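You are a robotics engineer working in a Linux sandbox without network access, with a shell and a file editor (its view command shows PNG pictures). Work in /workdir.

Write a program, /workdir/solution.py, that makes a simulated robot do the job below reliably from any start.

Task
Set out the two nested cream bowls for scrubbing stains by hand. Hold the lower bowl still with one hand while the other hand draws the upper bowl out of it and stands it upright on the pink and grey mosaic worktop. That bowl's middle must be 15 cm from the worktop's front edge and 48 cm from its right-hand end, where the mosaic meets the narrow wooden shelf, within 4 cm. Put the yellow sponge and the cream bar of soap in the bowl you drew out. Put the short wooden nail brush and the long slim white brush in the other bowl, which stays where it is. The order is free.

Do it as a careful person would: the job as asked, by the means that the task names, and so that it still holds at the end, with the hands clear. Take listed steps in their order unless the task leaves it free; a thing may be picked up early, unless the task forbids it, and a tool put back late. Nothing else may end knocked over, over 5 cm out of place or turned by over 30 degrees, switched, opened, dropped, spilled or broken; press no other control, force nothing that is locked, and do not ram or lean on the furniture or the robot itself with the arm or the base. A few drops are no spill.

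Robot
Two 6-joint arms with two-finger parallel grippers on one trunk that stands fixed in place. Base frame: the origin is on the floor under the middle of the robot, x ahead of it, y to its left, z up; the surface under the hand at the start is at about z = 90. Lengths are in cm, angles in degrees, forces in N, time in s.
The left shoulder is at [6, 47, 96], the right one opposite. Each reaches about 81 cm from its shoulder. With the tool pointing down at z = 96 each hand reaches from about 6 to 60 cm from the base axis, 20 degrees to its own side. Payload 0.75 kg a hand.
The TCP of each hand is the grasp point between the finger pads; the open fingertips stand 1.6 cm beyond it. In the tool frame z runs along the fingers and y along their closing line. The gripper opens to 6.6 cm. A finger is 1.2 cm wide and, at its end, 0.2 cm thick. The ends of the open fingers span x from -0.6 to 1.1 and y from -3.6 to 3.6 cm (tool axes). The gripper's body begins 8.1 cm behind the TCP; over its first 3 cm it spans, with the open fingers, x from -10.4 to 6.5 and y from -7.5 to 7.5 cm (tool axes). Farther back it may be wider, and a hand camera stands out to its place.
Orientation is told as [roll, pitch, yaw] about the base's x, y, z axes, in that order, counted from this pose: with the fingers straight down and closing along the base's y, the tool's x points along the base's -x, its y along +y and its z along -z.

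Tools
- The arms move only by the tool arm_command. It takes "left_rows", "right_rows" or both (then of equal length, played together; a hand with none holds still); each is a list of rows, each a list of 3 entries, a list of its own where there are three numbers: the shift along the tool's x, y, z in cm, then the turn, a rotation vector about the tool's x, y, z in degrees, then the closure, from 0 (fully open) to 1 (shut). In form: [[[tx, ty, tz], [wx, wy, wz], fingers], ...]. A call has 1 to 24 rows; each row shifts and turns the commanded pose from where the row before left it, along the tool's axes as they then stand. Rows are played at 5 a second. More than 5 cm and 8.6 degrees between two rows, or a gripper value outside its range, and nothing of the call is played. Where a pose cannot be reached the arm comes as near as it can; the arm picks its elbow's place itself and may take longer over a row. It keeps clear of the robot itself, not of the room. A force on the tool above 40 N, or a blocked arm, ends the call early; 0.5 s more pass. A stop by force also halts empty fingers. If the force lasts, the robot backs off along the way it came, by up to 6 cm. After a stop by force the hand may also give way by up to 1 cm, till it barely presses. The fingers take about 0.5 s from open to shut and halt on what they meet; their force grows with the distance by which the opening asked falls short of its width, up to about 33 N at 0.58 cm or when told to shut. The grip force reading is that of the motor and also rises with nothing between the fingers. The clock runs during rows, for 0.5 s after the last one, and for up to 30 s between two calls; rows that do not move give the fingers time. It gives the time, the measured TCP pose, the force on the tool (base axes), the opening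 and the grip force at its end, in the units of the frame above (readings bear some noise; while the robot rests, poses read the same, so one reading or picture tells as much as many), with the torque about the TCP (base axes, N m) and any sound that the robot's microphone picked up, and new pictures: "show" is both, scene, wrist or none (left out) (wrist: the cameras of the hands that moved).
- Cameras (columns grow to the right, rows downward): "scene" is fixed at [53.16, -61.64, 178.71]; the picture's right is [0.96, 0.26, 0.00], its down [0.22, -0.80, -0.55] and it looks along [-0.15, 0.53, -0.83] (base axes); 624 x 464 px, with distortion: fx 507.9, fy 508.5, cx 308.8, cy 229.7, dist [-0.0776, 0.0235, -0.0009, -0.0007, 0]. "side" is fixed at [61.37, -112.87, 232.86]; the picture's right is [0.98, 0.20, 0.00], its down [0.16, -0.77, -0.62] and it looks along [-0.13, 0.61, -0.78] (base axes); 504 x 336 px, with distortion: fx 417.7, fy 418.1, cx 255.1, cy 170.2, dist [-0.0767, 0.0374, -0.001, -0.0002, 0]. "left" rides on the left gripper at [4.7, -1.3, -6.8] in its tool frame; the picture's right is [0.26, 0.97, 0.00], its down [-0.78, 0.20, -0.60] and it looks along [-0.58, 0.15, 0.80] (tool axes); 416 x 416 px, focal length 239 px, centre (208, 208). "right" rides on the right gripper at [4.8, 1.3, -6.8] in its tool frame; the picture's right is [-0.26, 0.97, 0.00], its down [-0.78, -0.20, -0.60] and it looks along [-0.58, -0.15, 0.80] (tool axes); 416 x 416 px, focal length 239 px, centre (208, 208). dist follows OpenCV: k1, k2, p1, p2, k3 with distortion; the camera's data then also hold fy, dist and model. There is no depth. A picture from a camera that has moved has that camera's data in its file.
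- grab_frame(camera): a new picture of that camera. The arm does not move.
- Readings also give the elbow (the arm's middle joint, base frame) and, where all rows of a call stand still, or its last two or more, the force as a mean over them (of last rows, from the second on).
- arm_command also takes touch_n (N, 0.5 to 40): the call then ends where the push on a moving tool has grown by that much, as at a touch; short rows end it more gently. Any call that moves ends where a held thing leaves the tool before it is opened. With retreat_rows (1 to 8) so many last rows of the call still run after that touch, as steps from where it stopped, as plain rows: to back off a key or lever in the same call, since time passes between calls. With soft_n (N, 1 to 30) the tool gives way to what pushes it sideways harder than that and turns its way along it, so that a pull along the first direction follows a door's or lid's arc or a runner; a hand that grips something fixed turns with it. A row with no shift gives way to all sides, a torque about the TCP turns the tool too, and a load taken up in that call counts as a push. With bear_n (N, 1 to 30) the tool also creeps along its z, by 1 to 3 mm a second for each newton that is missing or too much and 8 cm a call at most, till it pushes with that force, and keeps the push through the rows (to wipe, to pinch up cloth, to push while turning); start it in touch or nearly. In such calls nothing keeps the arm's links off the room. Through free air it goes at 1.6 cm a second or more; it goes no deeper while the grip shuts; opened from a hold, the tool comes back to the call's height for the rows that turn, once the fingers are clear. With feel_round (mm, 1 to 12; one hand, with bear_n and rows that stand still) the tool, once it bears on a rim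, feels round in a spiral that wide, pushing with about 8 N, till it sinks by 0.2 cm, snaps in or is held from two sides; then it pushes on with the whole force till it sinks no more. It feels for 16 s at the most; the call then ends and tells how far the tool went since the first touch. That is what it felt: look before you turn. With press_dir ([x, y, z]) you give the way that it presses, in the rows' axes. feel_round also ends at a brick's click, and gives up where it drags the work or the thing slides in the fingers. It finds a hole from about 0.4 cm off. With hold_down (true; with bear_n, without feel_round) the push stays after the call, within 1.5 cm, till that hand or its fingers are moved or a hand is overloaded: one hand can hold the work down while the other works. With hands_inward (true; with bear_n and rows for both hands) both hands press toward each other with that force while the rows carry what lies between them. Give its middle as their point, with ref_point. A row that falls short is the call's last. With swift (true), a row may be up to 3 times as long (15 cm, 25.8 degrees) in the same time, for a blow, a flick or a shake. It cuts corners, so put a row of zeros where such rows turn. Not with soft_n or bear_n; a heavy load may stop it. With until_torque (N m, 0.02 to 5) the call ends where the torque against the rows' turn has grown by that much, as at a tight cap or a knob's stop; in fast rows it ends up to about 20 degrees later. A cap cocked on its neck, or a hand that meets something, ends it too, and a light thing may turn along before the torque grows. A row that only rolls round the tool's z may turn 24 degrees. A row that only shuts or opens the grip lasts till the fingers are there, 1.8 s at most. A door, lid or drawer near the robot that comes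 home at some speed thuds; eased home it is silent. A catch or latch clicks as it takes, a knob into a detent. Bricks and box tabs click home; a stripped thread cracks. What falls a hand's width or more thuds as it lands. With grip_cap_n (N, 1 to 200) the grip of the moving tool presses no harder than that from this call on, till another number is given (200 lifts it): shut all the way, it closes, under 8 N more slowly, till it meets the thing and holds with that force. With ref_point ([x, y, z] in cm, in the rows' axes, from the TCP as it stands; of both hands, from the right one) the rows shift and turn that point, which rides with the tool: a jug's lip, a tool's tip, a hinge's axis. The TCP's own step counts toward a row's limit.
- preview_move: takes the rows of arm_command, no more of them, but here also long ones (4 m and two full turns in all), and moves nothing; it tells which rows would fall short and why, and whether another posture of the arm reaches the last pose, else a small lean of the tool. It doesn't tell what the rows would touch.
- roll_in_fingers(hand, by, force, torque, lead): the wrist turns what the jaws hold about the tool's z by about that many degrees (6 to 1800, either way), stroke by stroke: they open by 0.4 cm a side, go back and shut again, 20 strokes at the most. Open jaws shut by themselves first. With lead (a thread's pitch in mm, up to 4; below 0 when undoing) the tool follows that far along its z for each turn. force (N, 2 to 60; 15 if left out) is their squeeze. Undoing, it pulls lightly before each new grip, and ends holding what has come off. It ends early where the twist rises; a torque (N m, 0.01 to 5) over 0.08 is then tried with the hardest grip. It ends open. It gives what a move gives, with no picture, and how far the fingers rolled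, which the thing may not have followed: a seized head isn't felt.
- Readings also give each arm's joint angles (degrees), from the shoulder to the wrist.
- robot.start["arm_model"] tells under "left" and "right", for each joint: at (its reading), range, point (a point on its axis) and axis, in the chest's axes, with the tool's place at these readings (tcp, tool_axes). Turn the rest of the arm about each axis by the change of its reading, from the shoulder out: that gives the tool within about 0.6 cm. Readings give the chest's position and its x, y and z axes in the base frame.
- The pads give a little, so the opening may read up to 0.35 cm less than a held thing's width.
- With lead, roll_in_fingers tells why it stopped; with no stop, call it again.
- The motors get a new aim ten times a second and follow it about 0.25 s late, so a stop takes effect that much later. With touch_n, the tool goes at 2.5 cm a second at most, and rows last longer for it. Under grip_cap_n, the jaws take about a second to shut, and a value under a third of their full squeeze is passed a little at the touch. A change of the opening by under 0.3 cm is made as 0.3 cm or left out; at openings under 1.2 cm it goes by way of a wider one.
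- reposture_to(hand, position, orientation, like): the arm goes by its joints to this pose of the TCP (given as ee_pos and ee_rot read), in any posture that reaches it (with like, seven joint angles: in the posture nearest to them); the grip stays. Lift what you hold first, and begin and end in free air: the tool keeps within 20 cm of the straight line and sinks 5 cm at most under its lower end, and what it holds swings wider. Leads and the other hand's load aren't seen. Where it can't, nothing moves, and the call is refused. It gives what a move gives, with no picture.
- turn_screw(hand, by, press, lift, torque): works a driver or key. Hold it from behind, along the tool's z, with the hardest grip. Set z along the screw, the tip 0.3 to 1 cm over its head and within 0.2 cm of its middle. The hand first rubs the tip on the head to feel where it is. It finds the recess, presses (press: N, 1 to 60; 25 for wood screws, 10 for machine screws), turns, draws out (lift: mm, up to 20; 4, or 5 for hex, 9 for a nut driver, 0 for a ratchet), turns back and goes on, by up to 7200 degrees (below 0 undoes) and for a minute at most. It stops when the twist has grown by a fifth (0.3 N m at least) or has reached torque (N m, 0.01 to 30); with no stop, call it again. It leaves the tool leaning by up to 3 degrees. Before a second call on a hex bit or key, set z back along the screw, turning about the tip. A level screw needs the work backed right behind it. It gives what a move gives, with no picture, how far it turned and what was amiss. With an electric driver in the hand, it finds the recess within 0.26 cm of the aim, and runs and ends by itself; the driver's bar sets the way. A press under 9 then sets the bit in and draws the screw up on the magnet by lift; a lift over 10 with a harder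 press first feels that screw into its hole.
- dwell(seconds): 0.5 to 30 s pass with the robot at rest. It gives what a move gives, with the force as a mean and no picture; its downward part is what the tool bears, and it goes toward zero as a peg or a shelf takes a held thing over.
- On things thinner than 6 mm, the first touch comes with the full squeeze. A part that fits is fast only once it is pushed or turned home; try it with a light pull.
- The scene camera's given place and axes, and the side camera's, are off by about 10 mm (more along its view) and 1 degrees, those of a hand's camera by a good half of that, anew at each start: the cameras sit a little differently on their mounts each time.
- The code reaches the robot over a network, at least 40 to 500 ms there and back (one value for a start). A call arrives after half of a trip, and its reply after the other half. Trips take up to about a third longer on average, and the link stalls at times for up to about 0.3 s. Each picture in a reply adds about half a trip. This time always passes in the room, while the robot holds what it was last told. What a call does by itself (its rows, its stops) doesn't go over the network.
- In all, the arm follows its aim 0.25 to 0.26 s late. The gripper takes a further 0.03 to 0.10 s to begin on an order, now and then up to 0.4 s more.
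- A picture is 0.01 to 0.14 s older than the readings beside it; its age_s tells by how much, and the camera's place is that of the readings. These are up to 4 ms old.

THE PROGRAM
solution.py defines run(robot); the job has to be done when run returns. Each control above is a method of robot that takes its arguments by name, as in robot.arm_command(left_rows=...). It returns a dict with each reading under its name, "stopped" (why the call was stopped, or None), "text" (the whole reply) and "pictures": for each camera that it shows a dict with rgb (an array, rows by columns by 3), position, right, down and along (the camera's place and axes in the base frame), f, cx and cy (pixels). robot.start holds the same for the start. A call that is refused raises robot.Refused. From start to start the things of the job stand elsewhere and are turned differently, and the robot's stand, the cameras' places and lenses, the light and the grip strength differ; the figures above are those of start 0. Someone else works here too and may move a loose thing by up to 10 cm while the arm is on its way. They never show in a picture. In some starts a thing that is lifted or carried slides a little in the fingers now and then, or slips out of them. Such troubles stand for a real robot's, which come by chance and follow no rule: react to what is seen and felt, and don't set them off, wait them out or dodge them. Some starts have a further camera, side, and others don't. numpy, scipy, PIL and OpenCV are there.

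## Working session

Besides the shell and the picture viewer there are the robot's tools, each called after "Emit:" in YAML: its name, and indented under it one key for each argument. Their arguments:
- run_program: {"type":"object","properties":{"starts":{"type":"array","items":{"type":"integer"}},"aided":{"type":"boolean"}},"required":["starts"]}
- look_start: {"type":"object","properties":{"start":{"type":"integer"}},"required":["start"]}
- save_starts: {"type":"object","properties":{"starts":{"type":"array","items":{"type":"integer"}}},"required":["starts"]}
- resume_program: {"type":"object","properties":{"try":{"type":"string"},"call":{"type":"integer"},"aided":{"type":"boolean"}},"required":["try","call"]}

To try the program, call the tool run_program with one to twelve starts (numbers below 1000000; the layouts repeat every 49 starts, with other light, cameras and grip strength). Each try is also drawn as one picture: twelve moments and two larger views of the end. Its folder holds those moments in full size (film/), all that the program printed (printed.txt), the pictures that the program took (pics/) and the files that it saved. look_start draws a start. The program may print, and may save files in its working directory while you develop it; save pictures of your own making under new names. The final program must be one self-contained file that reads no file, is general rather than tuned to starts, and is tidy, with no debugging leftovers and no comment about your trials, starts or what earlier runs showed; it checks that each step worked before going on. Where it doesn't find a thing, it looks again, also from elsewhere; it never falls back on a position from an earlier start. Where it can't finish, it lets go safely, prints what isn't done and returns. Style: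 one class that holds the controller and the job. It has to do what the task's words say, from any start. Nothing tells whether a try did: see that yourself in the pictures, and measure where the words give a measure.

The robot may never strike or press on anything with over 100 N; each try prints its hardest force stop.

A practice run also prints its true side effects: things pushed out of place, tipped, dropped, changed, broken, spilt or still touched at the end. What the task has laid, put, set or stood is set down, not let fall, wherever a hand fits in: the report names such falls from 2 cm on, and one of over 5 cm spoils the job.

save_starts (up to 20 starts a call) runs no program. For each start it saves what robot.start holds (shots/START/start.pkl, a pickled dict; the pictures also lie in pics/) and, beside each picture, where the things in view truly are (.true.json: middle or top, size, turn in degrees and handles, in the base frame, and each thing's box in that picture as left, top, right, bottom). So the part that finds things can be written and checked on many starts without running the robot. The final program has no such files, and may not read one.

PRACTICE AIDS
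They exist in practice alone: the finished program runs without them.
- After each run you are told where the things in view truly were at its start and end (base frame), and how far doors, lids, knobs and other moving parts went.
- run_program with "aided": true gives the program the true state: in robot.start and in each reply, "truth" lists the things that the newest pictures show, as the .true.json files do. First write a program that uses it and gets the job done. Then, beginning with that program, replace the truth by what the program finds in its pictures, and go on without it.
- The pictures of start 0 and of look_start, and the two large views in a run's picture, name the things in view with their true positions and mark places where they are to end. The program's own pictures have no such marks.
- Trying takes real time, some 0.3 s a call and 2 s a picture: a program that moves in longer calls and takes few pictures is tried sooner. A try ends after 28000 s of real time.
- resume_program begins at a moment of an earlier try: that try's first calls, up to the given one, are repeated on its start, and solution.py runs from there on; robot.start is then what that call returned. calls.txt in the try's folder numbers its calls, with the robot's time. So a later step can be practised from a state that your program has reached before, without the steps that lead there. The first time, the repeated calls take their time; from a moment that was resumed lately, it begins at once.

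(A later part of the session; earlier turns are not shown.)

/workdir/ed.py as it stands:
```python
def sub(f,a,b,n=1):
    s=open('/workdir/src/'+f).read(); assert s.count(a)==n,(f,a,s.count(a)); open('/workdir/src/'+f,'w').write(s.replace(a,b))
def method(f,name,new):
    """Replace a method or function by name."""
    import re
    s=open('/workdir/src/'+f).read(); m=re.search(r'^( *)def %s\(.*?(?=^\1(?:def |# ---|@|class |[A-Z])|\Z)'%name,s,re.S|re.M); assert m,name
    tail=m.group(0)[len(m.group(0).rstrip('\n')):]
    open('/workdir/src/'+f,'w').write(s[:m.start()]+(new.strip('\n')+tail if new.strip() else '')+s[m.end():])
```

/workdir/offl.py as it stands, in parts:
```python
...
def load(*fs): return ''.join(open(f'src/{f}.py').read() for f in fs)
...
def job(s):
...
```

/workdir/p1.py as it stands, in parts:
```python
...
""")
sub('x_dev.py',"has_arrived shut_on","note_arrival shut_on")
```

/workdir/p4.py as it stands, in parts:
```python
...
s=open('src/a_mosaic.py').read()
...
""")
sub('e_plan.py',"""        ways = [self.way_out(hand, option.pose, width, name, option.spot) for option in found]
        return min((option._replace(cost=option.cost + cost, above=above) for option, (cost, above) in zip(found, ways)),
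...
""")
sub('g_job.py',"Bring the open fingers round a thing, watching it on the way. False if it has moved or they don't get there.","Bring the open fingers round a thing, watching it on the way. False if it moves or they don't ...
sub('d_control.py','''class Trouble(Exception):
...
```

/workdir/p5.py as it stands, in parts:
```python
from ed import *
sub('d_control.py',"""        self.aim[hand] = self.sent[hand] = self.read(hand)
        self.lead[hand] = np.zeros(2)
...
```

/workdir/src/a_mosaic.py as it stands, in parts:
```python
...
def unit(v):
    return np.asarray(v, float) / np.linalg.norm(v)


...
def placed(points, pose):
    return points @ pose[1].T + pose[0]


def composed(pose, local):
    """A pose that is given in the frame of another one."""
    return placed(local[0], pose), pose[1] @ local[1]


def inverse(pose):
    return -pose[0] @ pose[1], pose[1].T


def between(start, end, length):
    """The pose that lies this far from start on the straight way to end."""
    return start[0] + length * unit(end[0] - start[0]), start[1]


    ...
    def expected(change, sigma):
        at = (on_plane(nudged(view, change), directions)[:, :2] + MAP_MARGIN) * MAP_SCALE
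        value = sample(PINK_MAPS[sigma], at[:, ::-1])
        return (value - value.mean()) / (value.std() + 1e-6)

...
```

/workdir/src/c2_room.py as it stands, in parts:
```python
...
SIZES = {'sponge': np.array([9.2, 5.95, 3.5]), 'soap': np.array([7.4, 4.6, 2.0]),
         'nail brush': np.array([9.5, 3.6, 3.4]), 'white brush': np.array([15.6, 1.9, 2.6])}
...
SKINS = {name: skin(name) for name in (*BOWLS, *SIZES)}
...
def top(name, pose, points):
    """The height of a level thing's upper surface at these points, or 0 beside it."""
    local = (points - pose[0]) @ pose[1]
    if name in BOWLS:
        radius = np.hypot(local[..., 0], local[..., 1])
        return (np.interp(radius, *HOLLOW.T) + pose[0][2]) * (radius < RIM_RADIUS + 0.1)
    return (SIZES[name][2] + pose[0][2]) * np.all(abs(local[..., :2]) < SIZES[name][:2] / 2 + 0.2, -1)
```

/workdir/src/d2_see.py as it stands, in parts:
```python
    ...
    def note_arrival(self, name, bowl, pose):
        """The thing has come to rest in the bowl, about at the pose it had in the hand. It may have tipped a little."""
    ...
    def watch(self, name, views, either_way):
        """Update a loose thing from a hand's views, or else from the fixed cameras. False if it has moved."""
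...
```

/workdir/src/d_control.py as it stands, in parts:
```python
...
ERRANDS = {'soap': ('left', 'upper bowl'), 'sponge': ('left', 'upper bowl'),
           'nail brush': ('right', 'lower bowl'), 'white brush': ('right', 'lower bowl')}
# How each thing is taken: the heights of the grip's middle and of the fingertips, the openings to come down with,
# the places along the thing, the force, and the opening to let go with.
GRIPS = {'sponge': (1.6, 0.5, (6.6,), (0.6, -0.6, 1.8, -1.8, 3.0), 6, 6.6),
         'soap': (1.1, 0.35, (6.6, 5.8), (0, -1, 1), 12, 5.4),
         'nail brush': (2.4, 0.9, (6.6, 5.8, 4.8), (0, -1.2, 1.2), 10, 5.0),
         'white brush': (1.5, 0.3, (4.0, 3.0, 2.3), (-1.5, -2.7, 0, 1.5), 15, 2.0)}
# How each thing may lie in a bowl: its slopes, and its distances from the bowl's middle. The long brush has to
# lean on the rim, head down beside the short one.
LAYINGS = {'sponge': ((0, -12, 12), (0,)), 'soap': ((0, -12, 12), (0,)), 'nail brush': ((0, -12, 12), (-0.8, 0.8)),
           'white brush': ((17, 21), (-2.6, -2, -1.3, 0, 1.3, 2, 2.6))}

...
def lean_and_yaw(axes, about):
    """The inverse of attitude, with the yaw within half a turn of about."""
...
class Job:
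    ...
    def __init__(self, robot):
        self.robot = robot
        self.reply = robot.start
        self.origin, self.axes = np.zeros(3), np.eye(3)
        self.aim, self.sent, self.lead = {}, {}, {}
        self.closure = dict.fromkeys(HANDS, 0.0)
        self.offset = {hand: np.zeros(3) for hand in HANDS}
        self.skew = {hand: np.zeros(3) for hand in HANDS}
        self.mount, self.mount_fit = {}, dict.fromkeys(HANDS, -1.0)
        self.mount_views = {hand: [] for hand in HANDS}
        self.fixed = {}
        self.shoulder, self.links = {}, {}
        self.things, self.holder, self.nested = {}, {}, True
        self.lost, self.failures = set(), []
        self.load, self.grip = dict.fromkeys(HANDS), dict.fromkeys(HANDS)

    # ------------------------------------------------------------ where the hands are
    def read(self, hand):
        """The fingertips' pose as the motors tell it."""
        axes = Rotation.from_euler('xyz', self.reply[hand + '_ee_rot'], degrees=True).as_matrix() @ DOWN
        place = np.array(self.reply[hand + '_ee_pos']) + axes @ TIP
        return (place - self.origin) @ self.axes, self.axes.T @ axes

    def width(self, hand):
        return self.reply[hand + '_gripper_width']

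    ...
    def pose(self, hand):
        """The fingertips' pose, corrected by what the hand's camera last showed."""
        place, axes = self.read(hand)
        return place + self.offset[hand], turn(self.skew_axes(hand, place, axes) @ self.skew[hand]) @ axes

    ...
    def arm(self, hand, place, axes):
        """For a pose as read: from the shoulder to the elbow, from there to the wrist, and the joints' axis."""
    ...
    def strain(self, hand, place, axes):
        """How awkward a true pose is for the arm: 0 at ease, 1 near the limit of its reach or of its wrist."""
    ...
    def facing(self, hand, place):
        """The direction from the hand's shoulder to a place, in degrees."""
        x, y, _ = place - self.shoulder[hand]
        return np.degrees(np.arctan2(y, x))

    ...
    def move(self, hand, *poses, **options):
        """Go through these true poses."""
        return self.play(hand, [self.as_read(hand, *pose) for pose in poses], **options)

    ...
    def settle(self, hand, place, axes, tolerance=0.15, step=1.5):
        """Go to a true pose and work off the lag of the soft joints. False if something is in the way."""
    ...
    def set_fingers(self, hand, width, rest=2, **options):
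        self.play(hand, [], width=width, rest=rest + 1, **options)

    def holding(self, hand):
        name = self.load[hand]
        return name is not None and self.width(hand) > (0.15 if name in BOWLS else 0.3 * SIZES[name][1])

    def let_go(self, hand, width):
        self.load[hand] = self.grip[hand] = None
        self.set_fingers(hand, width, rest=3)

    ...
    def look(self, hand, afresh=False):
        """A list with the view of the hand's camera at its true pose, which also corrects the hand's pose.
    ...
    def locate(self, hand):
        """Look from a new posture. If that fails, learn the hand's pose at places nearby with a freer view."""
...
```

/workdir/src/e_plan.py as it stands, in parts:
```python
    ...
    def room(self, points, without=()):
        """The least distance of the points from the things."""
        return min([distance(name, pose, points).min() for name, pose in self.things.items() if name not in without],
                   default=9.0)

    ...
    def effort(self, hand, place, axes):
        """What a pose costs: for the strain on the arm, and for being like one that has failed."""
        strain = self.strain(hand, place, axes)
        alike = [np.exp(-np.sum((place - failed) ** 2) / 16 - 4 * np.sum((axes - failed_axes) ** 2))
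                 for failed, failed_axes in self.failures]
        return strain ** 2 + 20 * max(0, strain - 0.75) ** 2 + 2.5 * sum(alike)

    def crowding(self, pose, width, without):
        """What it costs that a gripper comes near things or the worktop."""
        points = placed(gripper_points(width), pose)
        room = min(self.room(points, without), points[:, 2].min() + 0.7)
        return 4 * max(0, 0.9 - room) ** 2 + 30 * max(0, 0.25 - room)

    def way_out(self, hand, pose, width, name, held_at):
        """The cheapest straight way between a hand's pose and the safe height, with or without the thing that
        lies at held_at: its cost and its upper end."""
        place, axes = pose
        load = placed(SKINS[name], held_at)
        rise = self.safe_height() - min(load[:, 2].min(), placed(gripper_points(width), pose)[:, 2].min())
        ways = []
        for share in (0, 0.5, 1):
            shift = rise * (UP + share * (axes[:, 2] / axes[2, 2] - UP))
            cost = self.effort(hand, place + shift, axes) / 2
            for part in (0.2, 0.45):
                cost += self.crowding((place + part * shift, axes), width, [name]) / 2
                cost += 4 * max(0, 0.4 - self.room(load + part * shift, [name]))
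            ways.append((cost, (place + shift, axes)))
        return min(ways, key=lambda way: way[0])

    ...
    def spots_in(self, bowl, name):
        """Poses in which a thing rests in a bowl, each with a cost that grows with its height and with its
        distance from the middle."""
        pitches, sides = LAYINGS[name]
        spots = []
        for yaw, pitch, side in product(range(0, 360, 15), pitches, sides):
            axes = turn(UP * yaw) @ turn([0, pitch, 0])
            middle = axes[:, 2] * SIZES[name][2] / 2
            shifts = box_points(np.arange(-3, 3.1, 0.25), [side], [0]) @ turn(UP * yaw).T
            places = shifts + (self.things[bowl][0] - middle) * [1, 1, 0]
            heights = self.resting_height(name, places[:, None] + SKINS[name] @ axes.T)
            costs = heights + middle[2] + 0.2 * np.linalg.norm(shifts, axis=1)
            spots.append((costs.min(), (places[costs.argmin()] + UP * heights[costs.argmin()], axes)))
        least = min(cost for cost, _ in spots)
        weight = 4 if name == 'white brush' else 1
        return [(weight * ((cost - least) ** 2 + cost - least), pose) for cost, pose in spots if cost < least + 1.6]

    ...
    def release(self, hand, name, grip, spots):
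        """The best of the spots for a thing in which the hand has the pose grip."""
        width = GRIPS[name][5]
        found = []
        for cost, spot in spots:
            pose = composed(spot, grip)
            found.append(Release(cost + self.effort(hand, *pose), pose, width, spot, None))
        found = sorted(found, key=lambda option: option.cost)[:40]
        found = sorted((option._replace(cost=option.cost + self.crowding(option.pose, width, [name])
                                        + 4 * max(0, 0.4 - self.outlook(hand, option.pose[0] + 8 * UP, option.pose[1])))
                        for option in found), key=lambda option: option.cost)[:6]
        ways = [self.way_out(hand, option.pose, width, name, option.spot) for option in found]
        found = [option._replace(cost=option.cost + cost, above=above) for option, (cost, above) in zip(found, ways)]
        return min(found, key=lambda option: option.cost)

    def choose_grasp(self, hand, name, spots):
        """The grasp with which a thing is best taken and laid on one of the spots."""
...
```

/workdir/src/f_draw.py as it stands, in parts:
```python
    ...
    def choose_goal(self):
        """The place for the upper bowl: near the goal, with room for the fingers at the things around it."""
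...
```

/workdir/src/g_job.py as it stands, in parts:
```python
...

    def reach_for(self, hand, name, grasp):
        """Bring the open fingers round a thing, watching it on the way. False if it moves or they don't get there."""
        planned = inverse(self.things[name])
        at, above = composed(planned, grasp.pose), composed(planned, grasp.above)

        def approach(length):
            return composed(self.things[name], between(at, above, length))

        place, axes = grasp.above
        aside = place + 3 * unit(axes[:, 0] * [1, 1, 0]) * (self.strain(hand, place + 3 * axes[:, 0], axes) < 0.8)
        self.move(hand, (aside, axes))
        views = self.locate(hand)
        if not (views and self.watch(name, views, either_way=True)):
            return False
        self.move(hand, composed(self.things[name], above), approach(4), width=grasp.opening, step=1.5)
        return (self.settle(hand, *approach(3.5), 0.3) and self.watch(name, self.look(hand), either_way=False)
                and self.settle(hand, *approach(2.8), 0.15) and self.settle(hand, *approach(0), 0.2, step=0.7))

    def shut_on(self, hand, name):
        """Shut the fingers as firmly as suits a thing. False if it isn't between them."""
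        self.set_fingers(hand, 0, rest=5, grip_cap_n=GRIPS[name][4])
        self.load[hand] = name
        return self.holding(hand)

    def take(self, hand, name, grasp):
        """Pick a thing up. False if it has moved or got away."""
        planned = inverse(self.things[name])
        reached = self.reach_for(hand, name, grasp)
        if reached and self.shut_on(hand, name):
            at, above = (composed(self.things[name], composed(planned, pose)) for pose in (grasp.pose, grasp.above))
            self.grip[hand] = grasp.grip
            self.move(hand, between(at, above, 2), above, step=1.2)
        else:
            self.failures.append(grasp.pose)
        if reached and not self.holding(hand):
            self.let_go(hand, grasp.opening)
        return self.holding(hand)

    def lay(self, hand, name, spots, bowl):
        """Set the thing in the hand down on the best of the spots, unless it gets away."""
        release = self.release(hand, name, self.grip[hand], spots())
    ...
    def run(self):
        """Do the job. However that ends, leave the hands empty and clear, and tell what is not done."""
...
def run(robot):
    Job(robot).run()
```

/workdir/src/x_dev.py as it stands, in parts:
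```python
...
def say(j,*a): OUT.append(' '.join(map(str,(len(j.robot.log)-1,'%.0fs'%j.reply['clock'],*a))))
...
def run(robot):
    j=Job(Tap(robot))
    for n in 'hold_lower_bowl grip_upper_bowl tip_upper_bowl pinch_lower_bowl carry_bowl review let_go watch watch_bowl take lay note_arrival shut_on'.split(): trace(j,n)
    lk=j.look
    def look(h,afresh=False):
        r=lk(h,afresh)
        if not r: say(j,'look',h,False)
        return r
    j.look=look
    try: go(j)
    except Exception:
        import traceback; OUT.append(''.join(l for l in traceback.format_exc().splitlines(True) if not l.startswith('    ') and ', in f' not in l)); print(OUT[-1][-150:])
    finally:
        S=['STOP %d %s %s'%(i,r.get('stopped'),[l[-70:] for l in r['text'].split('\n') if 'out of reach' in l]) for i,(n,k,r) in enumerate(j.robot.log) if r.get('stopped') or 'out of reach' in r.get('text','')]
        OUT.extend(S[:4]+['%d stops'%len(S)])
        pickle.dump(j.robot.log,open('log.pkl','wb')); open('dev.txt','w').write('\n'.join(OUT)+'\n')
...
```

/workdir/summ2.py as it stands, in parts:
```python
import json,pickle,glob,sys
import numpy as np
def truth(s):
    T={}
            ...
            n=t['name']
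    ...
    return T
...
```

View /workdir/v/a.png

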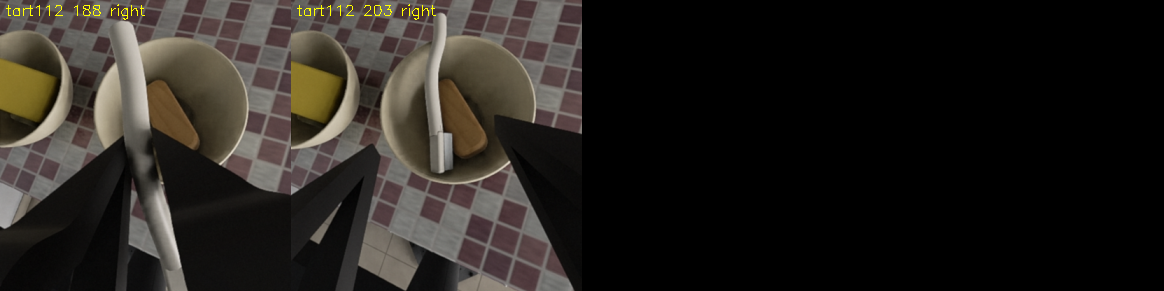

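```bash
cd /workdir && cat > plan3.py <<'E'
from offl import *
from multiprocessing import Pool
def one(s):
    j=job(s); j.nested=False; j.things['upper bowl']=(j.choose_goal(),np.eye(3)); out=[]
    for name,(hand,bowl) in ERRANDS.items():
        t=time.time(); g=j.choose_grasp(hand,name,j.spots_in(bowl,name))
        if g is None: out.append((s,name,)+(np.nan,)*9); continue
        r=j.release(hand,name,g.grip,j.spots_in(bowl,name)); t=time.time()-t
        d=r.above[0]-r.pose[0]; load=placed(SKINS[name],r.spot)
        c=min(j.room(load+d*p,[name]) for p in np.arange(1.2/d[2],1,.03))
        mid=r.spot[0]+r.spot[1][:,2]*SIZES[name][2]/2-j.things[bowl][0]
        out.append((s,name,g.cost,np.degrees(np.arctan2(np.hypot(*d[:2]),d[2])),c,j.strain(hand,*r.pose),j.strain(hand,*r.above),max(j.strain(hand,*g.pose),j.strain(hand,*g.above)),np.hypot(*mid[:2]),mid[2],t))
        j.note_arrival(name,bowl,r.spot)
    return out
if __name__=='__main__':
    R=[x for o in Pool(2).map(one,range(40)) for x in o]; pickle.dump(R,open('data/plan3_%s.pkl'%sys.argv[1],'wb'))
    np.set_printoptions(precision=2)
    print('cost slant clear strain@pose strain@above strain@grasp r z time')
    for n in ERRANDS:
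        A=np.array([x[2:] for x in R if x[1]==n]); print(n); print(np.nanpercentile(A,[0,10,50,90,100],axis=0)); print(' tight',[(x[0],round(x[3]),round(float(x[4]),2)) for x in R if x[1]==n and not x[4]>0.25])
E
timeout 570 python plan3.py old
```

```text
cost slant clear strain@pose strain@above strain@grasp r z time
soap
[[0.25 0.   1.05 0.   0.   0.   0.   2.31 1.1 ]
 [0.35 0.   1.05 0.   0.   0.   0.   2.31 1.15]
 [0.36 0.   1.05 0.   0.   0.   0.   2.31 1.27]
 [0.36 0.   1.05 0.   0.   0.   0.   2.31 1.32]
 [0.39 0.   1.05 0.   0.   0.04 0.   2.31 1.36]]
 tight []
sponge
[[ 0.51  0.    0.95  0.    0.    0.    0.    5.46  0.97]
 [ 0.51  0.    0.98  0.    0.    0.07  0.    5.46  1.01]
 [ 0.75  0.    1.2   0.    0.    0.49  0.    5.46  1.11]
 [ 1.63  0.    1.2   0.    0.    0.77  0.75  5.67  1.18]
 [ 2.04 18.    1.2   0.    0.1   0.78  0.75  5.67  1.21]]
 tight []
nail brush
[[ 0.    0.   -0.05  0.    0.    0.    0.8   3.36  0.91]
 [ 0.03  0.    0.67  0.    0.    0.    0.8   3.36  1.38]
 [ 0.17 10.    0.78  0.    0.    0.    0.8   3.36  1.54]
 [ 1.13 20.    0.88  0.18  0.44  0.47  0.8   3.36  1.64]
 [ 9.28 30.    0.88  0.73  0.67  1.02  1.1   3.6   1.69]]
 tight [(14, 30, -0.05)]
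white brush
[[ 0.88  0.   -0.2   0.    0.    0.    1.25  5.83  1.72]
 [ 1.49  0.    0.21  0.    0.    0.    1.25  6.11  1.84]
 [ 1.72 16.72  0.4   0.    0.32  0.    2.39  6.25  1.92]
 [ 2.55 20.65  0.6   0.31  0.66  0.07  3.24  6.57  1.98]
 [ 6.88 28.2   0.83  0.78  0.73  0.65  3.78  6.85  2.08]]
 tight [(1, 21, 0.21), (2, 21, 0.21), (3, 21, 0.21), (11, 21, 0.21), (14, 28, -0.2), (17, 21, 0.21), (22, 21, 0.21), (23, 21, 0.2), (32, 21, 0.21), (33, 21, 0.21), (35, 21, 0.21), (39, 23, 0.11)]
```

```bash
cd /workdir && cat > p6.py <<'E'
from ed import *
sub('e_plan.py',"""            cost = self.effort(hand, place + shift, axes) / 2
            for part in (0.2, 0.45):
                cost += self.crowding((place + part * shift, axes), width, [name]) / 2
                cost += 4 * max(0, 0.4 - self.room(load + part * shift, [name]))
            ways.append((cost, (place + shift, axes)))
""","""            swept = load + np.arange(1.5 / rise, 1, 0.08)[:, None, None] * shift
            cost = self.effort(hand, place + shift, axes) / 2 + 6 * max(0, 0.7 - self.room(swept, [name]))
            cost += sum(self.crowding((place + part * shift, axes), width, [name]) for part in (0.2, 0.45)) / 2
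            ways.append((cost, (place + shift, axes)))
""")
sub('e_plan.py',"for share in (0, 0.5, 1):","for share in (0, 0.3, 0.6, 1):")
sub('e_plan.py',"weight = 4 if name","weight = 8 if name")
E
python p6.py; timeout 570 python plan3.py new
```

```text
cost slant clear strain@pose strain@above strain@grasp r z time
soap
[[0.25 0.   1.05 0.   0.   0.   0.   2.31 1.41]
 [0.35 0.   1.05 0.   0.   0.   0.   2.31 1.54]
 [0.36 0.   1.05 0.   0.   0.   0.   2.31 1.64]
 [0.36 0.   1.05 0.   0.   0.   0.   2.31 1.82]
 [0.39 0.   1.05 0.   0.   0.04 0.   2.31 1.91]]
 tight []
sponge
[[ 0.51  0.    0.95  0.    0.    0.    0.    5.46  1.17]
 [ 0.51  0.    0.98  0.    0.    0.07  0.    5.46  1.28]
 [ 0.75  0.    1.2   0.    0.    0.49  0.    5.46  1.38]
 [ 1.63  0.    1.2   0.    0.    0.77  0.75  5.67  1.5 ]
 [ 2.04 18.    1.2   0.    0.1   0.78  0.75  5.67  1.6 ]]
 tight []
nail brush
[[ 0.    0.    0.67  0.    0.    0.    0.8   3.36  1.09]
 [ 0.03  0.    0.67  0.    0.    0.    0.8   3.36  1.71]
 [ 0.17  7.12  0.8   0.    0.    0.    0.8   3.36  1.97]
 [ 1.13 20.    0.88  0.18  0.45  0.47  0.8   3.36  2.08]
 [ 9.28 20.    0.88  0.73  0.79  1.02  1.1   3.6   2.14]]
 tight []
white brush
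[[ 2.01  0.    0.35  0.    0.    0.    1.25  6.09  2.21]
 [ 2.61  0.    0.58  0.    0.    0.    1.25  6.11  2.32]
 [ 3.09  0.    0.72  0.    0.51  0.    3.01  6.13  2.54]
 [ 4.32 12.74  0.74  0.44  0.84  0.01  3.01  6.57  2.66]
 [ 7.49 17.83  0.87  0.78  1.13  0.53  3.78  6.74  2.71]]
 tight []
```

```bash
cd /workdir && cat > plan4.py <<'E'
from offl import *
np.set_printoptions(precision=2)
R=pickle.load(open('data/plan3_new.pkl','rb')); O=pickle.load(open('data/plan3_old.pkl','rb'))
for a,b in zip(R,O):
    if a[1]=='white brush' and (a[6]>.75 or a[9]>6.45): print(a[0],np.array(a[2:10]),np.array(b[2:10]))
for s in (14,39):
    j=job(s); j.nested=False; j.things['upper bowl']=(j.choose_goal(),np.eye(3))
    for name,(hand,bowl) in list(ERRANDS.items())[2:]:
        g=j.choose_grasp(hand,name,j.spots_in(bowl,name)); r=j.release(hand,name,g.grip,j.spots_in(bowl,name)); j.note_arrival(name,bowl,r.spot)
        for P in (r.pose,r.above):
            e,f,side=j.arm(hand,*P); print(s,name,P[0],'lean',lean_and_yaw(P[1],0),'spare %.1f'%(j.links[hand][:2].sum()-np.linalg.norm(e+f)),'bend %.0f'%np.degrees(np.arccos(unit(f)@P[1][:,2])),'spot yaw',np.degrees(np.arctan2(r.spot[1][1,0],r.spot[1][0,0])).round(),'facing %.0f'%j.facing(hand,P[0]))
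E
python plan4.py
```

```text
4 [2.76 3.96 0.72 0.1  0.94 0.   3.01 6.11] [ 1.15 16.72  0.35  0.    0.69  0.    3.61  5.83]
5 [3.96 0.   0.6  0.06 0.64 0.   1.25 6.58] [ 2.09 16.72  0.4   0.37  0.63  0.    2.39  6.37]
14 [ 6.81 17.83  0.35  0.78  0.84  0.    3.01  6.11] [ 6.88 28.2  -0.2   0.78  0.45  0.    3.01  6.11]
15 [3.46 8.69 0.58 0.21 0.77 0.   3.01 6.11] [ 1.85 16.72  0.4   0.04  0.45  0.    2.39  6.37]
18 [3.57 8.69 0.58 0.33 0.8  0.   3.01 6.11] [ 1.9  16.72  0.4   0.23  0.43  0.    2.39  6.37]
19 [ 3.42 13.    0.83  0.    0.34  0.    1.25  6.57] [ 2.03 13.    0.83  0.    0.34  0.    1.25  6.57]
23 [3.67 3.   0.65 0.46 0.83 0.09 1.25 6.57] [ 1.86 20.65  0.2   0.05  0.38  0.    3.01  6.11]
24 [3.27 3.   0.65 0.1  0.28 0.   1.25 6.57] [1.82 0.   0.6  0.17 0.65 0.   1.25 6.57]
27 [ 7.49 14.29  0.87  0.39  0.86  0.31  1.25  6.74] [ 4.4  13.    0.6   0.17  0.57  0.    1.25  6.85]
29 [4.91 3.   0.74 0.47 1.13 0.   3.01 6.13] [ 3.21 16.72  0.4   0.41  0.73  0.65  2.39  6.37]
30 [4.16 3.   0.65 0.44 0.91 0.53 1.25 6.57] [ 2.55 20.65  0.34  0.    0.25  0.    3.78  6.09]
37 [2.01 0.   0.72 0.13 0.76 0.   3.01 6.11] [ 0.88 16.72  0.48  0.31  0.58  0.    3.61  5.86]
14 nail brush [16.2  28.77  3.25] lean (array([21.21, 21.21, -0.  ]), np.float64(45.0)) spare 2.1 bend 61 spot yaw -135.0 facing 50
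14 nail brush [14.45 27.02 10.39] lean (array([21.21, 21.21, -0.  ]), np.float64(45.0)) spare 2.0 bend 69 spot yaw -135.0 facing 50
14 white brush [17.59 34.59  6.34] lean (array([33.23, 33.23, -0.  ]), np.float64(45.0)) spare 1.9 bend 44 spot yaw -135.0 facing 52
14 white brush [16.2  33.2  12.46] lean (array([33.23, 33.23, -0.  ]), np.float64(45.0)) spare 1.8 bend 51 spot yaw -135.0 facing 52
39 nail brush [18.85 28.72  2.97] lean (array([14.14, 14.14, -0.  ]), np.float64(45.0)) spare 3.6 bend 68 spot yaw -135.0 facing 48
39 nail brush [17.01 26.88 10.1 ] lean (array([14.14, 14.14, -0.  ]), np.float64(45.0)) spare 3.4 bend 76 spot yaw -135.0 facing 48
39 white brush [19.3  34.47  5.85] lean (array([26.16, 26.16, -0.  ]), np.float64(45.0)) spare 4.4 bend 49 spot yaw -135.0 facing 51
39 white brush [18.32 33.49 11.98] lean (array([26.16, 26.16, -0.  ]), np.float64(45.0)) spare 3.5 bend 58 spot yaw -135.0 facing 51
```

```bash
cd /workdir && cat > p7.py <<'E'
from ed import *
sub('e_plan.py',"6 * max(0, 0.7 - self.room(swept, [name]))","12 * max(0, 0.7 - self.room(swept, [name])) ** 2")
sub('d_control.py',"'white brush': ((17, 21), ","'white brush': ((17, 20, 23), ")
E
python p7.py; sed -i 's/for name,(hand,bowl) in ERRANDS.items():/for name,(hand,bowl) in list(ERRANDS.items())[2:]:/; s/for n in ERRANDS:/for n in list(ERRANDS)[2:]:/' plan3.py; timeout 570 python plan3.py new; python - <<'E'
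import pickle,numpy as np
np.set_printoptions(precision=2,suppress=True)
for a in pickle.load(open('/workdir/data/plan3_new.pkl','rb')):
    if a[1]=='white brush' and (a[6]>.75 or a[9]>6.4 or a[4]<.4): print(a[0],np.array(a[2:10]))
E
```

```text
cost slant clear strain@pose strain@above strain@grasp r z time
nail brush
[[ 0.    0.    0.67  0.    0.    0.    0.8   3.36  1.12]
 [ 0.03  0.    0.67  0.    0.    0.    0.8   3.36  1.7 ]
 [ 0.11  6.23  0.81  0.    0.    0.    0.8   3.36  1.91]
 [ 1.13 20.    0.88  0.07  0.41  0.42  0.8   3.36  2.1 ]
 [ 9.28 20.    0.88  0.73  0.75  1.02  1.1   3.6   2.2 ]]
 tight []
white brush
[[ 0.6   0.    0.35  0.    0.    0.    1.25  5.87  2.55]
 [ 2.38  0.    0.46  0.    0.    0.    2.18  6.08  2.6 ]
 [ 2.83  3.    0.62  0.07  0.41  0.    3.01  6.11  2.77]
 [ 3.63 17.08  0.65  0.46  0.83  0.06  3.2   6.36  3.01]
 [ 7.25 23.    0.83  0.78  1.04  0.31  3.78  6.74  3.14]]
 tight []
4 [ 1.61 19.11  0.57  0.31  1.01  0.    3.4   5.87]
5 [3.58 0.   0.6  0.06 0.56 0.   1.25 6.58]
6 [3.56 8.69 0.58 0.46 0.85 0.   3.01 6.11]
14 [ 6.04 17.83  0.35  0.78  0.8   0.    3.01  6.11]
19 [ 3.34 13.    0.83  0.    0.27  0.    1.25  6.57]
23 [ 3.4  14.13  0.57  0.41  0.87  0.    3.2   6.08]
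27 [ 7.25 23.    0.62  0.39  0.7   0.31  1.25  6.74]
29 [4.04 3.   0.6  0.47 1.04 0.   3.01 6.11]
30 [ 3.3  14.13  0.57  0.32  0.83  0.    3.2   6.08]
```

```bash
cd /workdir && cat > p8.py <<'E'
from ed import *
method('g_job.py','reach_for','''
    def reach_for(self, hand, name, grasp):
        """Bring the open fingers round a thing, watching it on the way. False if it moves or they don't get there."""
        planned = inverse(self.things[name])
        at, above = composed(planned, grasp.pose), composed(planned, grasp.above)
        way, depth = above[0] - at[0], SIZES[name][2] - GRIPS[name].tip_height

        def over(gap):
            """The pose on the way down at which the fingertips are this far above the thing's top."""
            return composed(self.things[name], (at[0] + way * (depth + gap) / way[2], at[1]))

        place, axes = grasp.above
        aside = place + 3 * unit(axes[:, 0] * [1, 1, 0]) * (self.strain(hand, place + 3 * axes[:, 0], axes) < 0.8)
        self.move(hand, (aside, axes))
        views = self.locate(hand)
        if not (views and self.watch(name, views, either_way=True)):
            return False
        self.move(hand, composed(self.things[name], above), over(1.6), width=grasp.opening, step=1.5)
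        return (self.settle(hand, *over(1.1), 0.3) and self.watch(name, self.look(hand), either_way=False)
                and self.settle(hand, *over(0.4), 0.15) and self.settle(hand, *over(-depth), 0.2, step=0.7))
''')
method('g_job.py','shut_on','''
    def shut_on(self, hand, name):
        """Shut the fingers as firmly as suits a thing. False if it isn't between them."""
        self.set_fingers(hand, 0, rest=5, grip_cap_n=GRIPS[name].force)
        self.load[hand] = name
        return self.holding(hand)

    def feels_right(self, hand, name):
        """Whether the thing in the fingers is as wide as expected. If it has been tipped over it isn't, and has to
        be taken anew as it lies now."""
        expected, self.widths[name] = self.widths[name], self.width(hand)
        return abs(self.widths[name] - expected) < 1.3
''')
method('g_job.py','take','''
    def take(self, hand, name, grasp):
        """Pick a thing up. False if it has moved or got away."""
        planned = inverse(self.things[name])
        reached = self.reach_for(hand, name, grasp)
        if reached and self.shut_on(hand, name) and self.feels_right(hand, name):
            at, above = (composed(self.things[name], composed(planned, pose)) for pose in (grasp.pose, grasp.above))
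            self.grip[hand] = grasp.grip
            self.move(hand, between(at, above, 2), above, step=1.2)
        else:
            self.failures.append(grasp.pose)
        taken = self.grip[hand] is not None and self.holding(hand)
        if reached and not taken:
            self.let_go(hand, grasp.opening)
        return taken
''')
s=open('src/d_control.py').read(); a=s.index('# How each thing is taken'); b=s.index('# How each thing may lie')
s=s[:a]+'''# How each thing is taken: the heights of the grip's middle and of the fingertips, the openings to come down with,
# the places along the thing, the force, the thing's width under it, and the opening to let go with.
Grip = namedtuple('Grip', 'height tip_height openings offsets force width release')
GRIPS = {'sponge': Grip(1.6, 0.5, (6.6,), (0.6, -0.6, 1.8, -1.8, 3.0), 6, 4.8, 6.6),
         'soap': Grip(1.1, 0.35, (6.6, 5.8), (0, -1, 1), 12, 4.6, 5.4),
         'nail brush': Grip(2.4, 0.9, (6.6, 5.8, 4.8), (0, -1.2, 1.2), 10, 3.5, 5.0),
         'white brush': Grip(1.5, 0.3, (4.0, 3.0, 2.3), (-1.5, -2.7, 0, 1.5), 15, 1.2, 2.0)}
'''+s[b:]
open('src/d_control.py','w').write(s)
sub('e_plan.py',"GRIPS[name][5]","GRIPS[name].release")
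sub('d_control.py',"""        self.lost, self.failures = set(), []
""","""        self.lost, self.failures = set(), []
        self.widths = {name: grip.width for name, grip in GRIPS.items()}
""")
sub('x_dev.py',"note_arrival shut_on","note_arrival shut_on feels_right")
E
python p8.py; grep -n "GRIPS\[" src/[a-g]*.py; cat runs/02[456]*/dev.txt | grep -E "shut_on .* True" | awk '{n=$5; print n,$NF}' | sort -k1,1 -k2,2n | awk '{a[$1]=a[$1]" "$2} END{for(k in a) print k,a[k]}'
```

```text
src/e_plan.py:54:        size, (height, tip_height, openings, offsets, *_) = SIZES[name], GRIPS[name]
src/e_plan.py:111:        width = GRIPS[name].release
src/g_job.py:8:        way, depth = above[0] - at[0], SIZES[name][2] - GRIPS[name].tip_height
src/g_job.py:26:        self.set_fingers(hand, 0, rest=5, grip_cap_n=GRIPS[name].force)
white  1.02 1.04 1.06 1.08 1.08 1.13 1.15 1.15 1.17 1.17 1.17 1.19 1.19 1.19 1.19 1.19 1.19 1.19 1.19 1.19 1.19 1.20 1.20 1.20 1.20 1.20 1.21 1.21 1.21 1.21 1.21 1.22 1.22 1.22 1.23
sponge  2.50 4.45 4.57 4.61 4.62 4.65 4.67 4.68 4.68 4.68 4.68 4.68 4.69 4.69 4.71 4.71 4.74 4.75 4.76 4.80 4.82 4.84 4.84 4.84 4.85 4.86 4.86 4.86 4.90 4.90 4.90 4.92 4.96 4.99
nail  3.35 3.36 3.41 3.43 3.47 3.50 3.53 3.53 3.53 3.53 3.53 3.53 3.53 3.54 3.54 3.54 3.54 3.54 3.54 3.54 3.54 3.54 3.55 3.55 3.55 3.56 3.56 3.58 3.59 3.60 3.60 3.60 3.63 3.64 3.65 3.74 3.86
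soap  4.55 4.55 4.55 4.55 4.55 4.55 4.55 4.55 4.55 4.55 4.56 4.56 4.56 4.56 4.56 4.56 4.56 4.56 4.56 4.56 4.56 4.57 4.57 4.57 4.58 4.58 4.71 4.71 4.71 4.71 4.71 4.72 4.72 4.72 4.72 4.73 4.83
```

```bash
cd /workdir && cat > p9.py <<'E'
from ed import *
method('g_job.py','feels_right','''
    def feels_right(self, hand, name):
        """Whether the thing in the fingers is as wide as usual, or as the last time. Else it has just been tipped
        over, and has to be taken anew as it lies now."""
        expected = np.array([GRIPS[name].width, self.widths.get(name, np.inf)])
        self.widths[name] = self.width(hand)
        return abs(expected - self.width(hand)).min() < 1.3
''')
sub('d_control.py',"""        self.lost, self.failures = set(), []
        self.widths = {name: grip.width for name, grip in GRIPS.items()}
""","""        self.lost, self.failures, self.widths = set(), [], {}
""")
E
python p9.py; cat > src/x_edge.py <<'E'
def go(j):
    """Development only: misjudges the sponge's place once, so that a finger catches its edge."""
    rng=np.random.default_rng(int(abs(j.robot.start['pictures']['scene']['position'][0])*100))
    watch=j.watch; done=[]
    def watch2(name,views,either_way):
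        ok=watch(name,views,either_way)
        if ok and name=='sponge' and not either_way and not done:
            done.append(rng.choice([-1,1])*rng.uniform(.55,1.0)); p,A=j.things[name]; j.things[name]=p+A[:,1]*done[0],A; say(j,'MISJUDGED',done)
        return ok
    j.watch=watch2
    j.run()
E
sh mk.sh x_dev.py x_edge.py; python -c "import solution"
```

```text
(no output)
```

Emit:
run_program:
  starts: [120,112,125,102,127,76,68,103]
  aided: true

```text
start 120: the program ran to its end; ended at 543 s after 373 calls; force stops 0; side effects: none; picture: runs/027_start120/film.png
truly, at the start (base frame, cm): cereal bowl middle [37.9, -11.0, 93.4], turned -90.0 degrees; cereal bowl middle [37.9, -11.0, 95.9], turned -108.0 degrees; mosaic worktop top [49.0, -6.0, 90.0], turned -90.0 degrees; nail brush middle [47.5, -26.0, 91.7], turned 25.0 degrees; stain brush middle [38.2, -32.1, 91.3], turned -90.0 degrees; sponge middle [51.0, 6.5, 91.4]; soap bar middle [48.1, 23.1, 91.0], turned -112.0 degrees; tap spout middle [70.5, 49.1, 114.8], turned to 0.0 degrees (shut 0.0, open 40.0)
truly, at the end (base frame, cm): cereal bowl middle [37.8, -10.2, 93.4], turned -85.0 degrees; cereal bowl middle [36.8, 6.9, 93.4], turned -100.0 degrees; mosaic worktop top [49.0, -6.0, 90.0], turned -90.0 degrees; nail brush middle [37.9, -10.8, 93.6], turned 1.0 degrees; stain brush middle [34.7, -9.2, 96.1], turned -75.0 degrees; sponge middle [36.8, 7.0, 96.8]; soap bar middle [36.8, 6.8, 92.8], turned -43.0 degrees
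truly, parts that move: tap spout turns from 0 (shut) to 40 (open) degrees: 0 at the start, 0 to 0 on the way, 0 at the end; tap lever turns from 0 (shut) to 90 (open) degrees: 0 at the start, 0 to 0 on the way, 0 at the end

start 112: the program ran to its end; ended at 449 s after 282 calls; force stops 0; side effects: none; picture: runs/027_start112/film.png
truly, at the start (base frame, cm): cereal bowl middle [48.3, 4.0, 93.4], turned -90.0 degrees; cereal bowl middle [48.3, 4.0, 95.9], turned -108.0 degrees; mosaic worktop top [59.0, 9.0, 90.0], turned -90.0 degrees; nail brush middle [57.6, -9.8, 91.7], turned 166.0 degrees; stain brush middle [46.8, -22.4, 91.3], turned 89.0 degrees; sponge middle [61.0, 21.5, 91.4]; soap bar middle [48.0, 40.9, 91.0], turned 96.0 degrees
truly, at the end (base frame, cm): cereal bowl middle [49.4, 4.6, 93.4], turned -97.0 degrees; cereal bowl middle [46.3, 23.8, 93.4], turned -115.0 degrees; mosaic worktop top [59.0, 9.0, 90.0], turned -90.0 degrees; nail brush middle [50.0, 3.9, 93.6], turned -135.0 degrees; stain brush middle [49.5, 8.1, 95.9], turned 133.0 degrees; sponge middle [46.2, 24.7, 96.8]; soap bar middle [46.2, 23.9, 92.8], turned 105.0 degrees
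truly, parts that move: washer start button slides from 0 (shut) to 2 (open) mm: -0 at the start, -0 to -0 on the way, -0 at the end; tap lever turns from 0 (shut) to 90 (open) degrees: 0 at the start, 0 to 0 on the way, 0 at the end; tap spout turns from 0 (shut) to 40 (open) degrees: 0 at the start, 0 to 0 on the way, 0 at the end

start 125: the program ran to its end; ended at 371 s after 208 calls; force stops 0; side effects: none; picture: runs/027_start125/film.png
truly, at the start (base frame, cm): cereal bowl middle [42.9, -1.0, 93.4], turned -90.0 degrees; cereal bowl middle [42.9, -1.0, 95.9], turned -108.0 degrees; mosaic worktop top [54.0, 4.0, 90.0], turned -90.0 degrees; nail brush middle [55.9, -2.6, 91.7], turned -94.0 degrees; stain brush middle [54.7, -24.2, 91.3], turned -39.0 degrees; sponge middle [56.0, 16.5, 91.4]; soap bar middle [35.3, 33.2, 91.0], turned 65.0 degrees
truly, at the end (base frame, cm): cereal bowl middle [42.9, -0.8, 93.4], turned -88.0 degrees; cereal bowl middle [41.1, 18.6, 93.4], turned -109.0 degrees; mosaic worktop top [54.0, 4.0, 90.0], turned -90.0 degrees; nail brush middle [42.6, -1.5, 93.5], turned -148.0 degrees; stain brush middle [44.8, 2.8, 95.9], turned 116.0 degrees; sponge middle [40.5, 18.3, 95.2]; soap bar middle [41.1, 18.5, 92.8], turned 30.0 degrees

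start 102: the program ran to its end; ended at 386 s after 250 calls; force stops 0; side effects: none; picture: runs/027_start102/film.png
truly, at the start (base frame, cm): cereal bowl middle [42.4, -11.0, 93.4], turned -90.0 degrees; cereal bowl middle [42.4, -11.0, 95.9], turned -108.0 degrees; mosaic worktop top [54.0, -6.0, 90.0], turned -90.0 degrees; nail brush middle [58.6, -17.5, 91.7], turned -134.0 degrees; stain brush middle [49.4, -35.0, 91.3], turned -109.0 degrees; sponge middle [56.0, 6.5, 91.4]; soap bar middle [47.1, 24.2, 91.0], turned 59.0 degrees
truly, at the end (base frame, cm): cereal bowl middle [42.3, -10.3, 93.4], turned -91.0 degrees; cereal bowl middle [41.8, 8.5, 93.4], turned -111.0 degrees; mosaic worktop top [54.0, -6.0, 90.0], turned -90.0 degrees; nail brush middle [41.8, -10.3, 93.5], turned 167.0 degrees; stain brush middle [39.3, -8.4, 96.2], turned -64.0 degrees; sponge middle [55.3, 4.4, 93.0]; soap bar middle [41.5, 8.5, 92.8], turned 105.0 degrees
truly, parts that move: tap lever turns from 0 (shut) to 90 (open) degrees: 0 at the start, 0 to 0 on the way, 0 at the end; tap spout turns from 0 (shut) to 40 (open) degrees: 0 at the start, 0 to 0 on the way, 0 at the end
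Looking again: there is no way to take the sponge
Looking again: there is no way to take the sponge
Looking again: there is no way to take the sponge
Not done: the sponge is not in the upper bowl

start 127: the program ran to its end; ended at 319 s after 228 calls; force stops 0; side effects: none; picture: runs/027_start127/film.png
truly, at the start (base frame, cm): cereal bowl middle [42.9, -1.0, 93.4], turned -90.0 degrees; cereal bowl middle [42.9, -1.0, 95.9], turned -108.0 degrees; mosaic worktop top [54.0, 4.0, 90.0], turned -90.0 degrees; nail brush middle [59.6, -18.1, 91.7], turned -172.0 degrees; stain brush middle [50.9, -22.0, 91.3], turned 11.0 degrees; sponge middle [56.0, 16.5, 91.4]; soap bar middle [33.7, 33.7, 91.0], turned -30.0 degrees
truly, at the end (base frame, cm): cereal bowl middle [42.8, -0.1, 93.4], turned -90.0 degrees; cereal bowl middle [41.1, 18.5, 93.4], turned -112.0 degrees; mosaic worktop top [54.0, 4.0, 90.0], turned -90.0 degrees; nail brush middle [43.1, -0.5, 93.6], turned -136.0 degrees; stain brush middle [43.4, 4.0, 95.7], turned 132.0 degrees; sponge middle [41.6, 18.7, 95.3]; soap bar middle [41.1, 18.5, 92.8], turned 15.0 degrees
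truly, parts that move: tap lever turns from 0 (shut) to 90 (open) degrees: 0 at the start, 0 to 0 on the way, 0 at the end; tap spout turns from 0 (shut) to 40 (open) degrees: 0 at the start, 0 to 0 on the way, 0 at the end

start 76: the program ran to its end; ended at 320 s after 216 calls; force stops 0; side effects: none; picture: runs/027_start76/film.png
truly, at the start (base frame, cm): cereal bowl middle [42.9, -1.0, 93.4], turned -90.0 degrees; cereal bowl middle [42.9, -1.0, 95.9], turned -108.0 degrees; mosaic worktop top [54.0, 4.0, 90.0], turned -90.0 degrees; nail brush middle [55.9, -2.6, 91.7], turned -94.0 degrees; stain brush middle [54.7, -24.2, 91.3], turned -39.0 degrees; sponge middle [56.0, 16.5, 91.4]; soap bar middle [35.3, 33.2, 91.0], turned 65.0 degrees
truly, at the end (base frame, cm): cereal bowl middle [42.7, -0.8, 93.4], turned -94.0 degrees; cereal bowl middle [41.2, 18.7, 93.4], turned -113.0 degrees; mosaic worktop top [54.0, 4.0, 90.0], turned -90.0 degrees; nail brush middle [42.1, -1.0, 93.5], turned -163.0 degrees; stain brush middle [42.6, -3.0, 96.8], turned -17.0 degrees; sponge middle [41.4, 18.9, 95.2]; soap bar middle [41.2, 18.8, 92.8], turned 29.0 degrees
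truly, parts that move: tap lever turns from 0 (shut) to 90 (open) degrees: 0 at the start, 0 to 0 on the way, 0 at the end; tap spout turns from 0 (shut) to 40 (open) degrees: 0 at the start, 0 to 0 on the way, 0 at the end

start 68: the program ran to its end; ended at 291 s after 208 calls; force stops 0; side effects: none; picture: runs/027_start68/film.png
truly, at the start (base frame, cm): cereal bowl middle [38.2, -1.0, 93.4], turned -90.0 degrees; cereal bowl middle [38.2, -1.0, 95.9], turned -108.0 degrees; mosaic worktop top [49.0, 4.0, 90.0], turned -90.0 degrees; nail brush middle [42.1, -15.2, 91.7], turned 8.0 degrees; stain brush middle [30.1, -24.1, 91.2], turned 9.0 degrees; sponge middle [51.0, 16.5, 91.4]; soap bar middle [34.3, 34.5, 91.0], turned -63.0 degrees; soap box lid middle [65.5, -41.2, 90.4], turned -90.0 degrees
truly, at the end (base frame, cm): cereal bowl middle [38.2, -0.4, 93.4], turned -91.0 degrees; cereal bowl middle [37.0, 17.7, 93.4], turned -102.0 degrees; mosaic worktop top [49.0, 4.0, 90.0], turned -90.0 degrees; nail brush middle [38.6, -0.8, 93.6], turned 44.0 degrees; stain brush middle [40.0, 1.9, 96.1], turned 103.0 degrees; sponge middle [37.4, 17.5, 95.3]; soap bar middle [37.1, 17.7, 92.8], turned -150.0 degrees
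truly, parts that move: tap lever turns from 0 (shut) to 90 (open) degrees: 0 at the start, 0 to 0 on the way, 0 at the end; tap spout turns from 0 (shut) to 40 (open) degrees: 0 at the start, 0 to 0 on the way, 0 at the end

start 103: the program ran to its end; ended at 319 s after 218 calls; force stops 0; side effects: none; picture: runs/027_start103/film.png
truly, at the start (base frame, cm): cereal bowl middle [41.8, -1.0, 93.4], turned -90.0 degrees; cereal bowl middle [41.8, -1.0, 95.9], turned -108.0 degrees; mosaic worktop top [54.0, 4.0, 90.0], turned -90.0 degrees; nail brush middle [58.2, -7.8, 91.7], turned -72.0 degrees; stain brush middle [48.1, -24.3, 91.2], turned 28.0 degrees; sponge middle [56.0, 16.5, 91.4]; soap bar middle [45.5, 33.6, 91.0], turned -55.0 degrees
truly, at the end (base frame, cm): cereal bowl middle [42.4, -0.6, 93.4], turned -94.0 degrees; cereal bowl middle [41.1, 18.3, 93.4], turned -113.0 degrees; mosaic worktop top [54.0, 4.0, 90.0], turned -90.0 degrees; nail brush middle [42.1, -1.2, 93.5], turned -133.0 degrees; stain brush middle [42.7, 3.3, 96.0], turned 136.0 degrees; sponge middle [41.4, 18.6, 95.2]; soap bar middle [41.3, 18.1, 92.8], turned -150.0 degrees
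truly, parts that move: tap lever turns from 0 (shut) to 90 (open) degrees: 0 at the start, 0 to 0 on the way, 0 at the end; tap spout turns from 0 (shut) to 40 (open) degrees: 0 at the start, 0 to 0 on the way, 0 at the end
```

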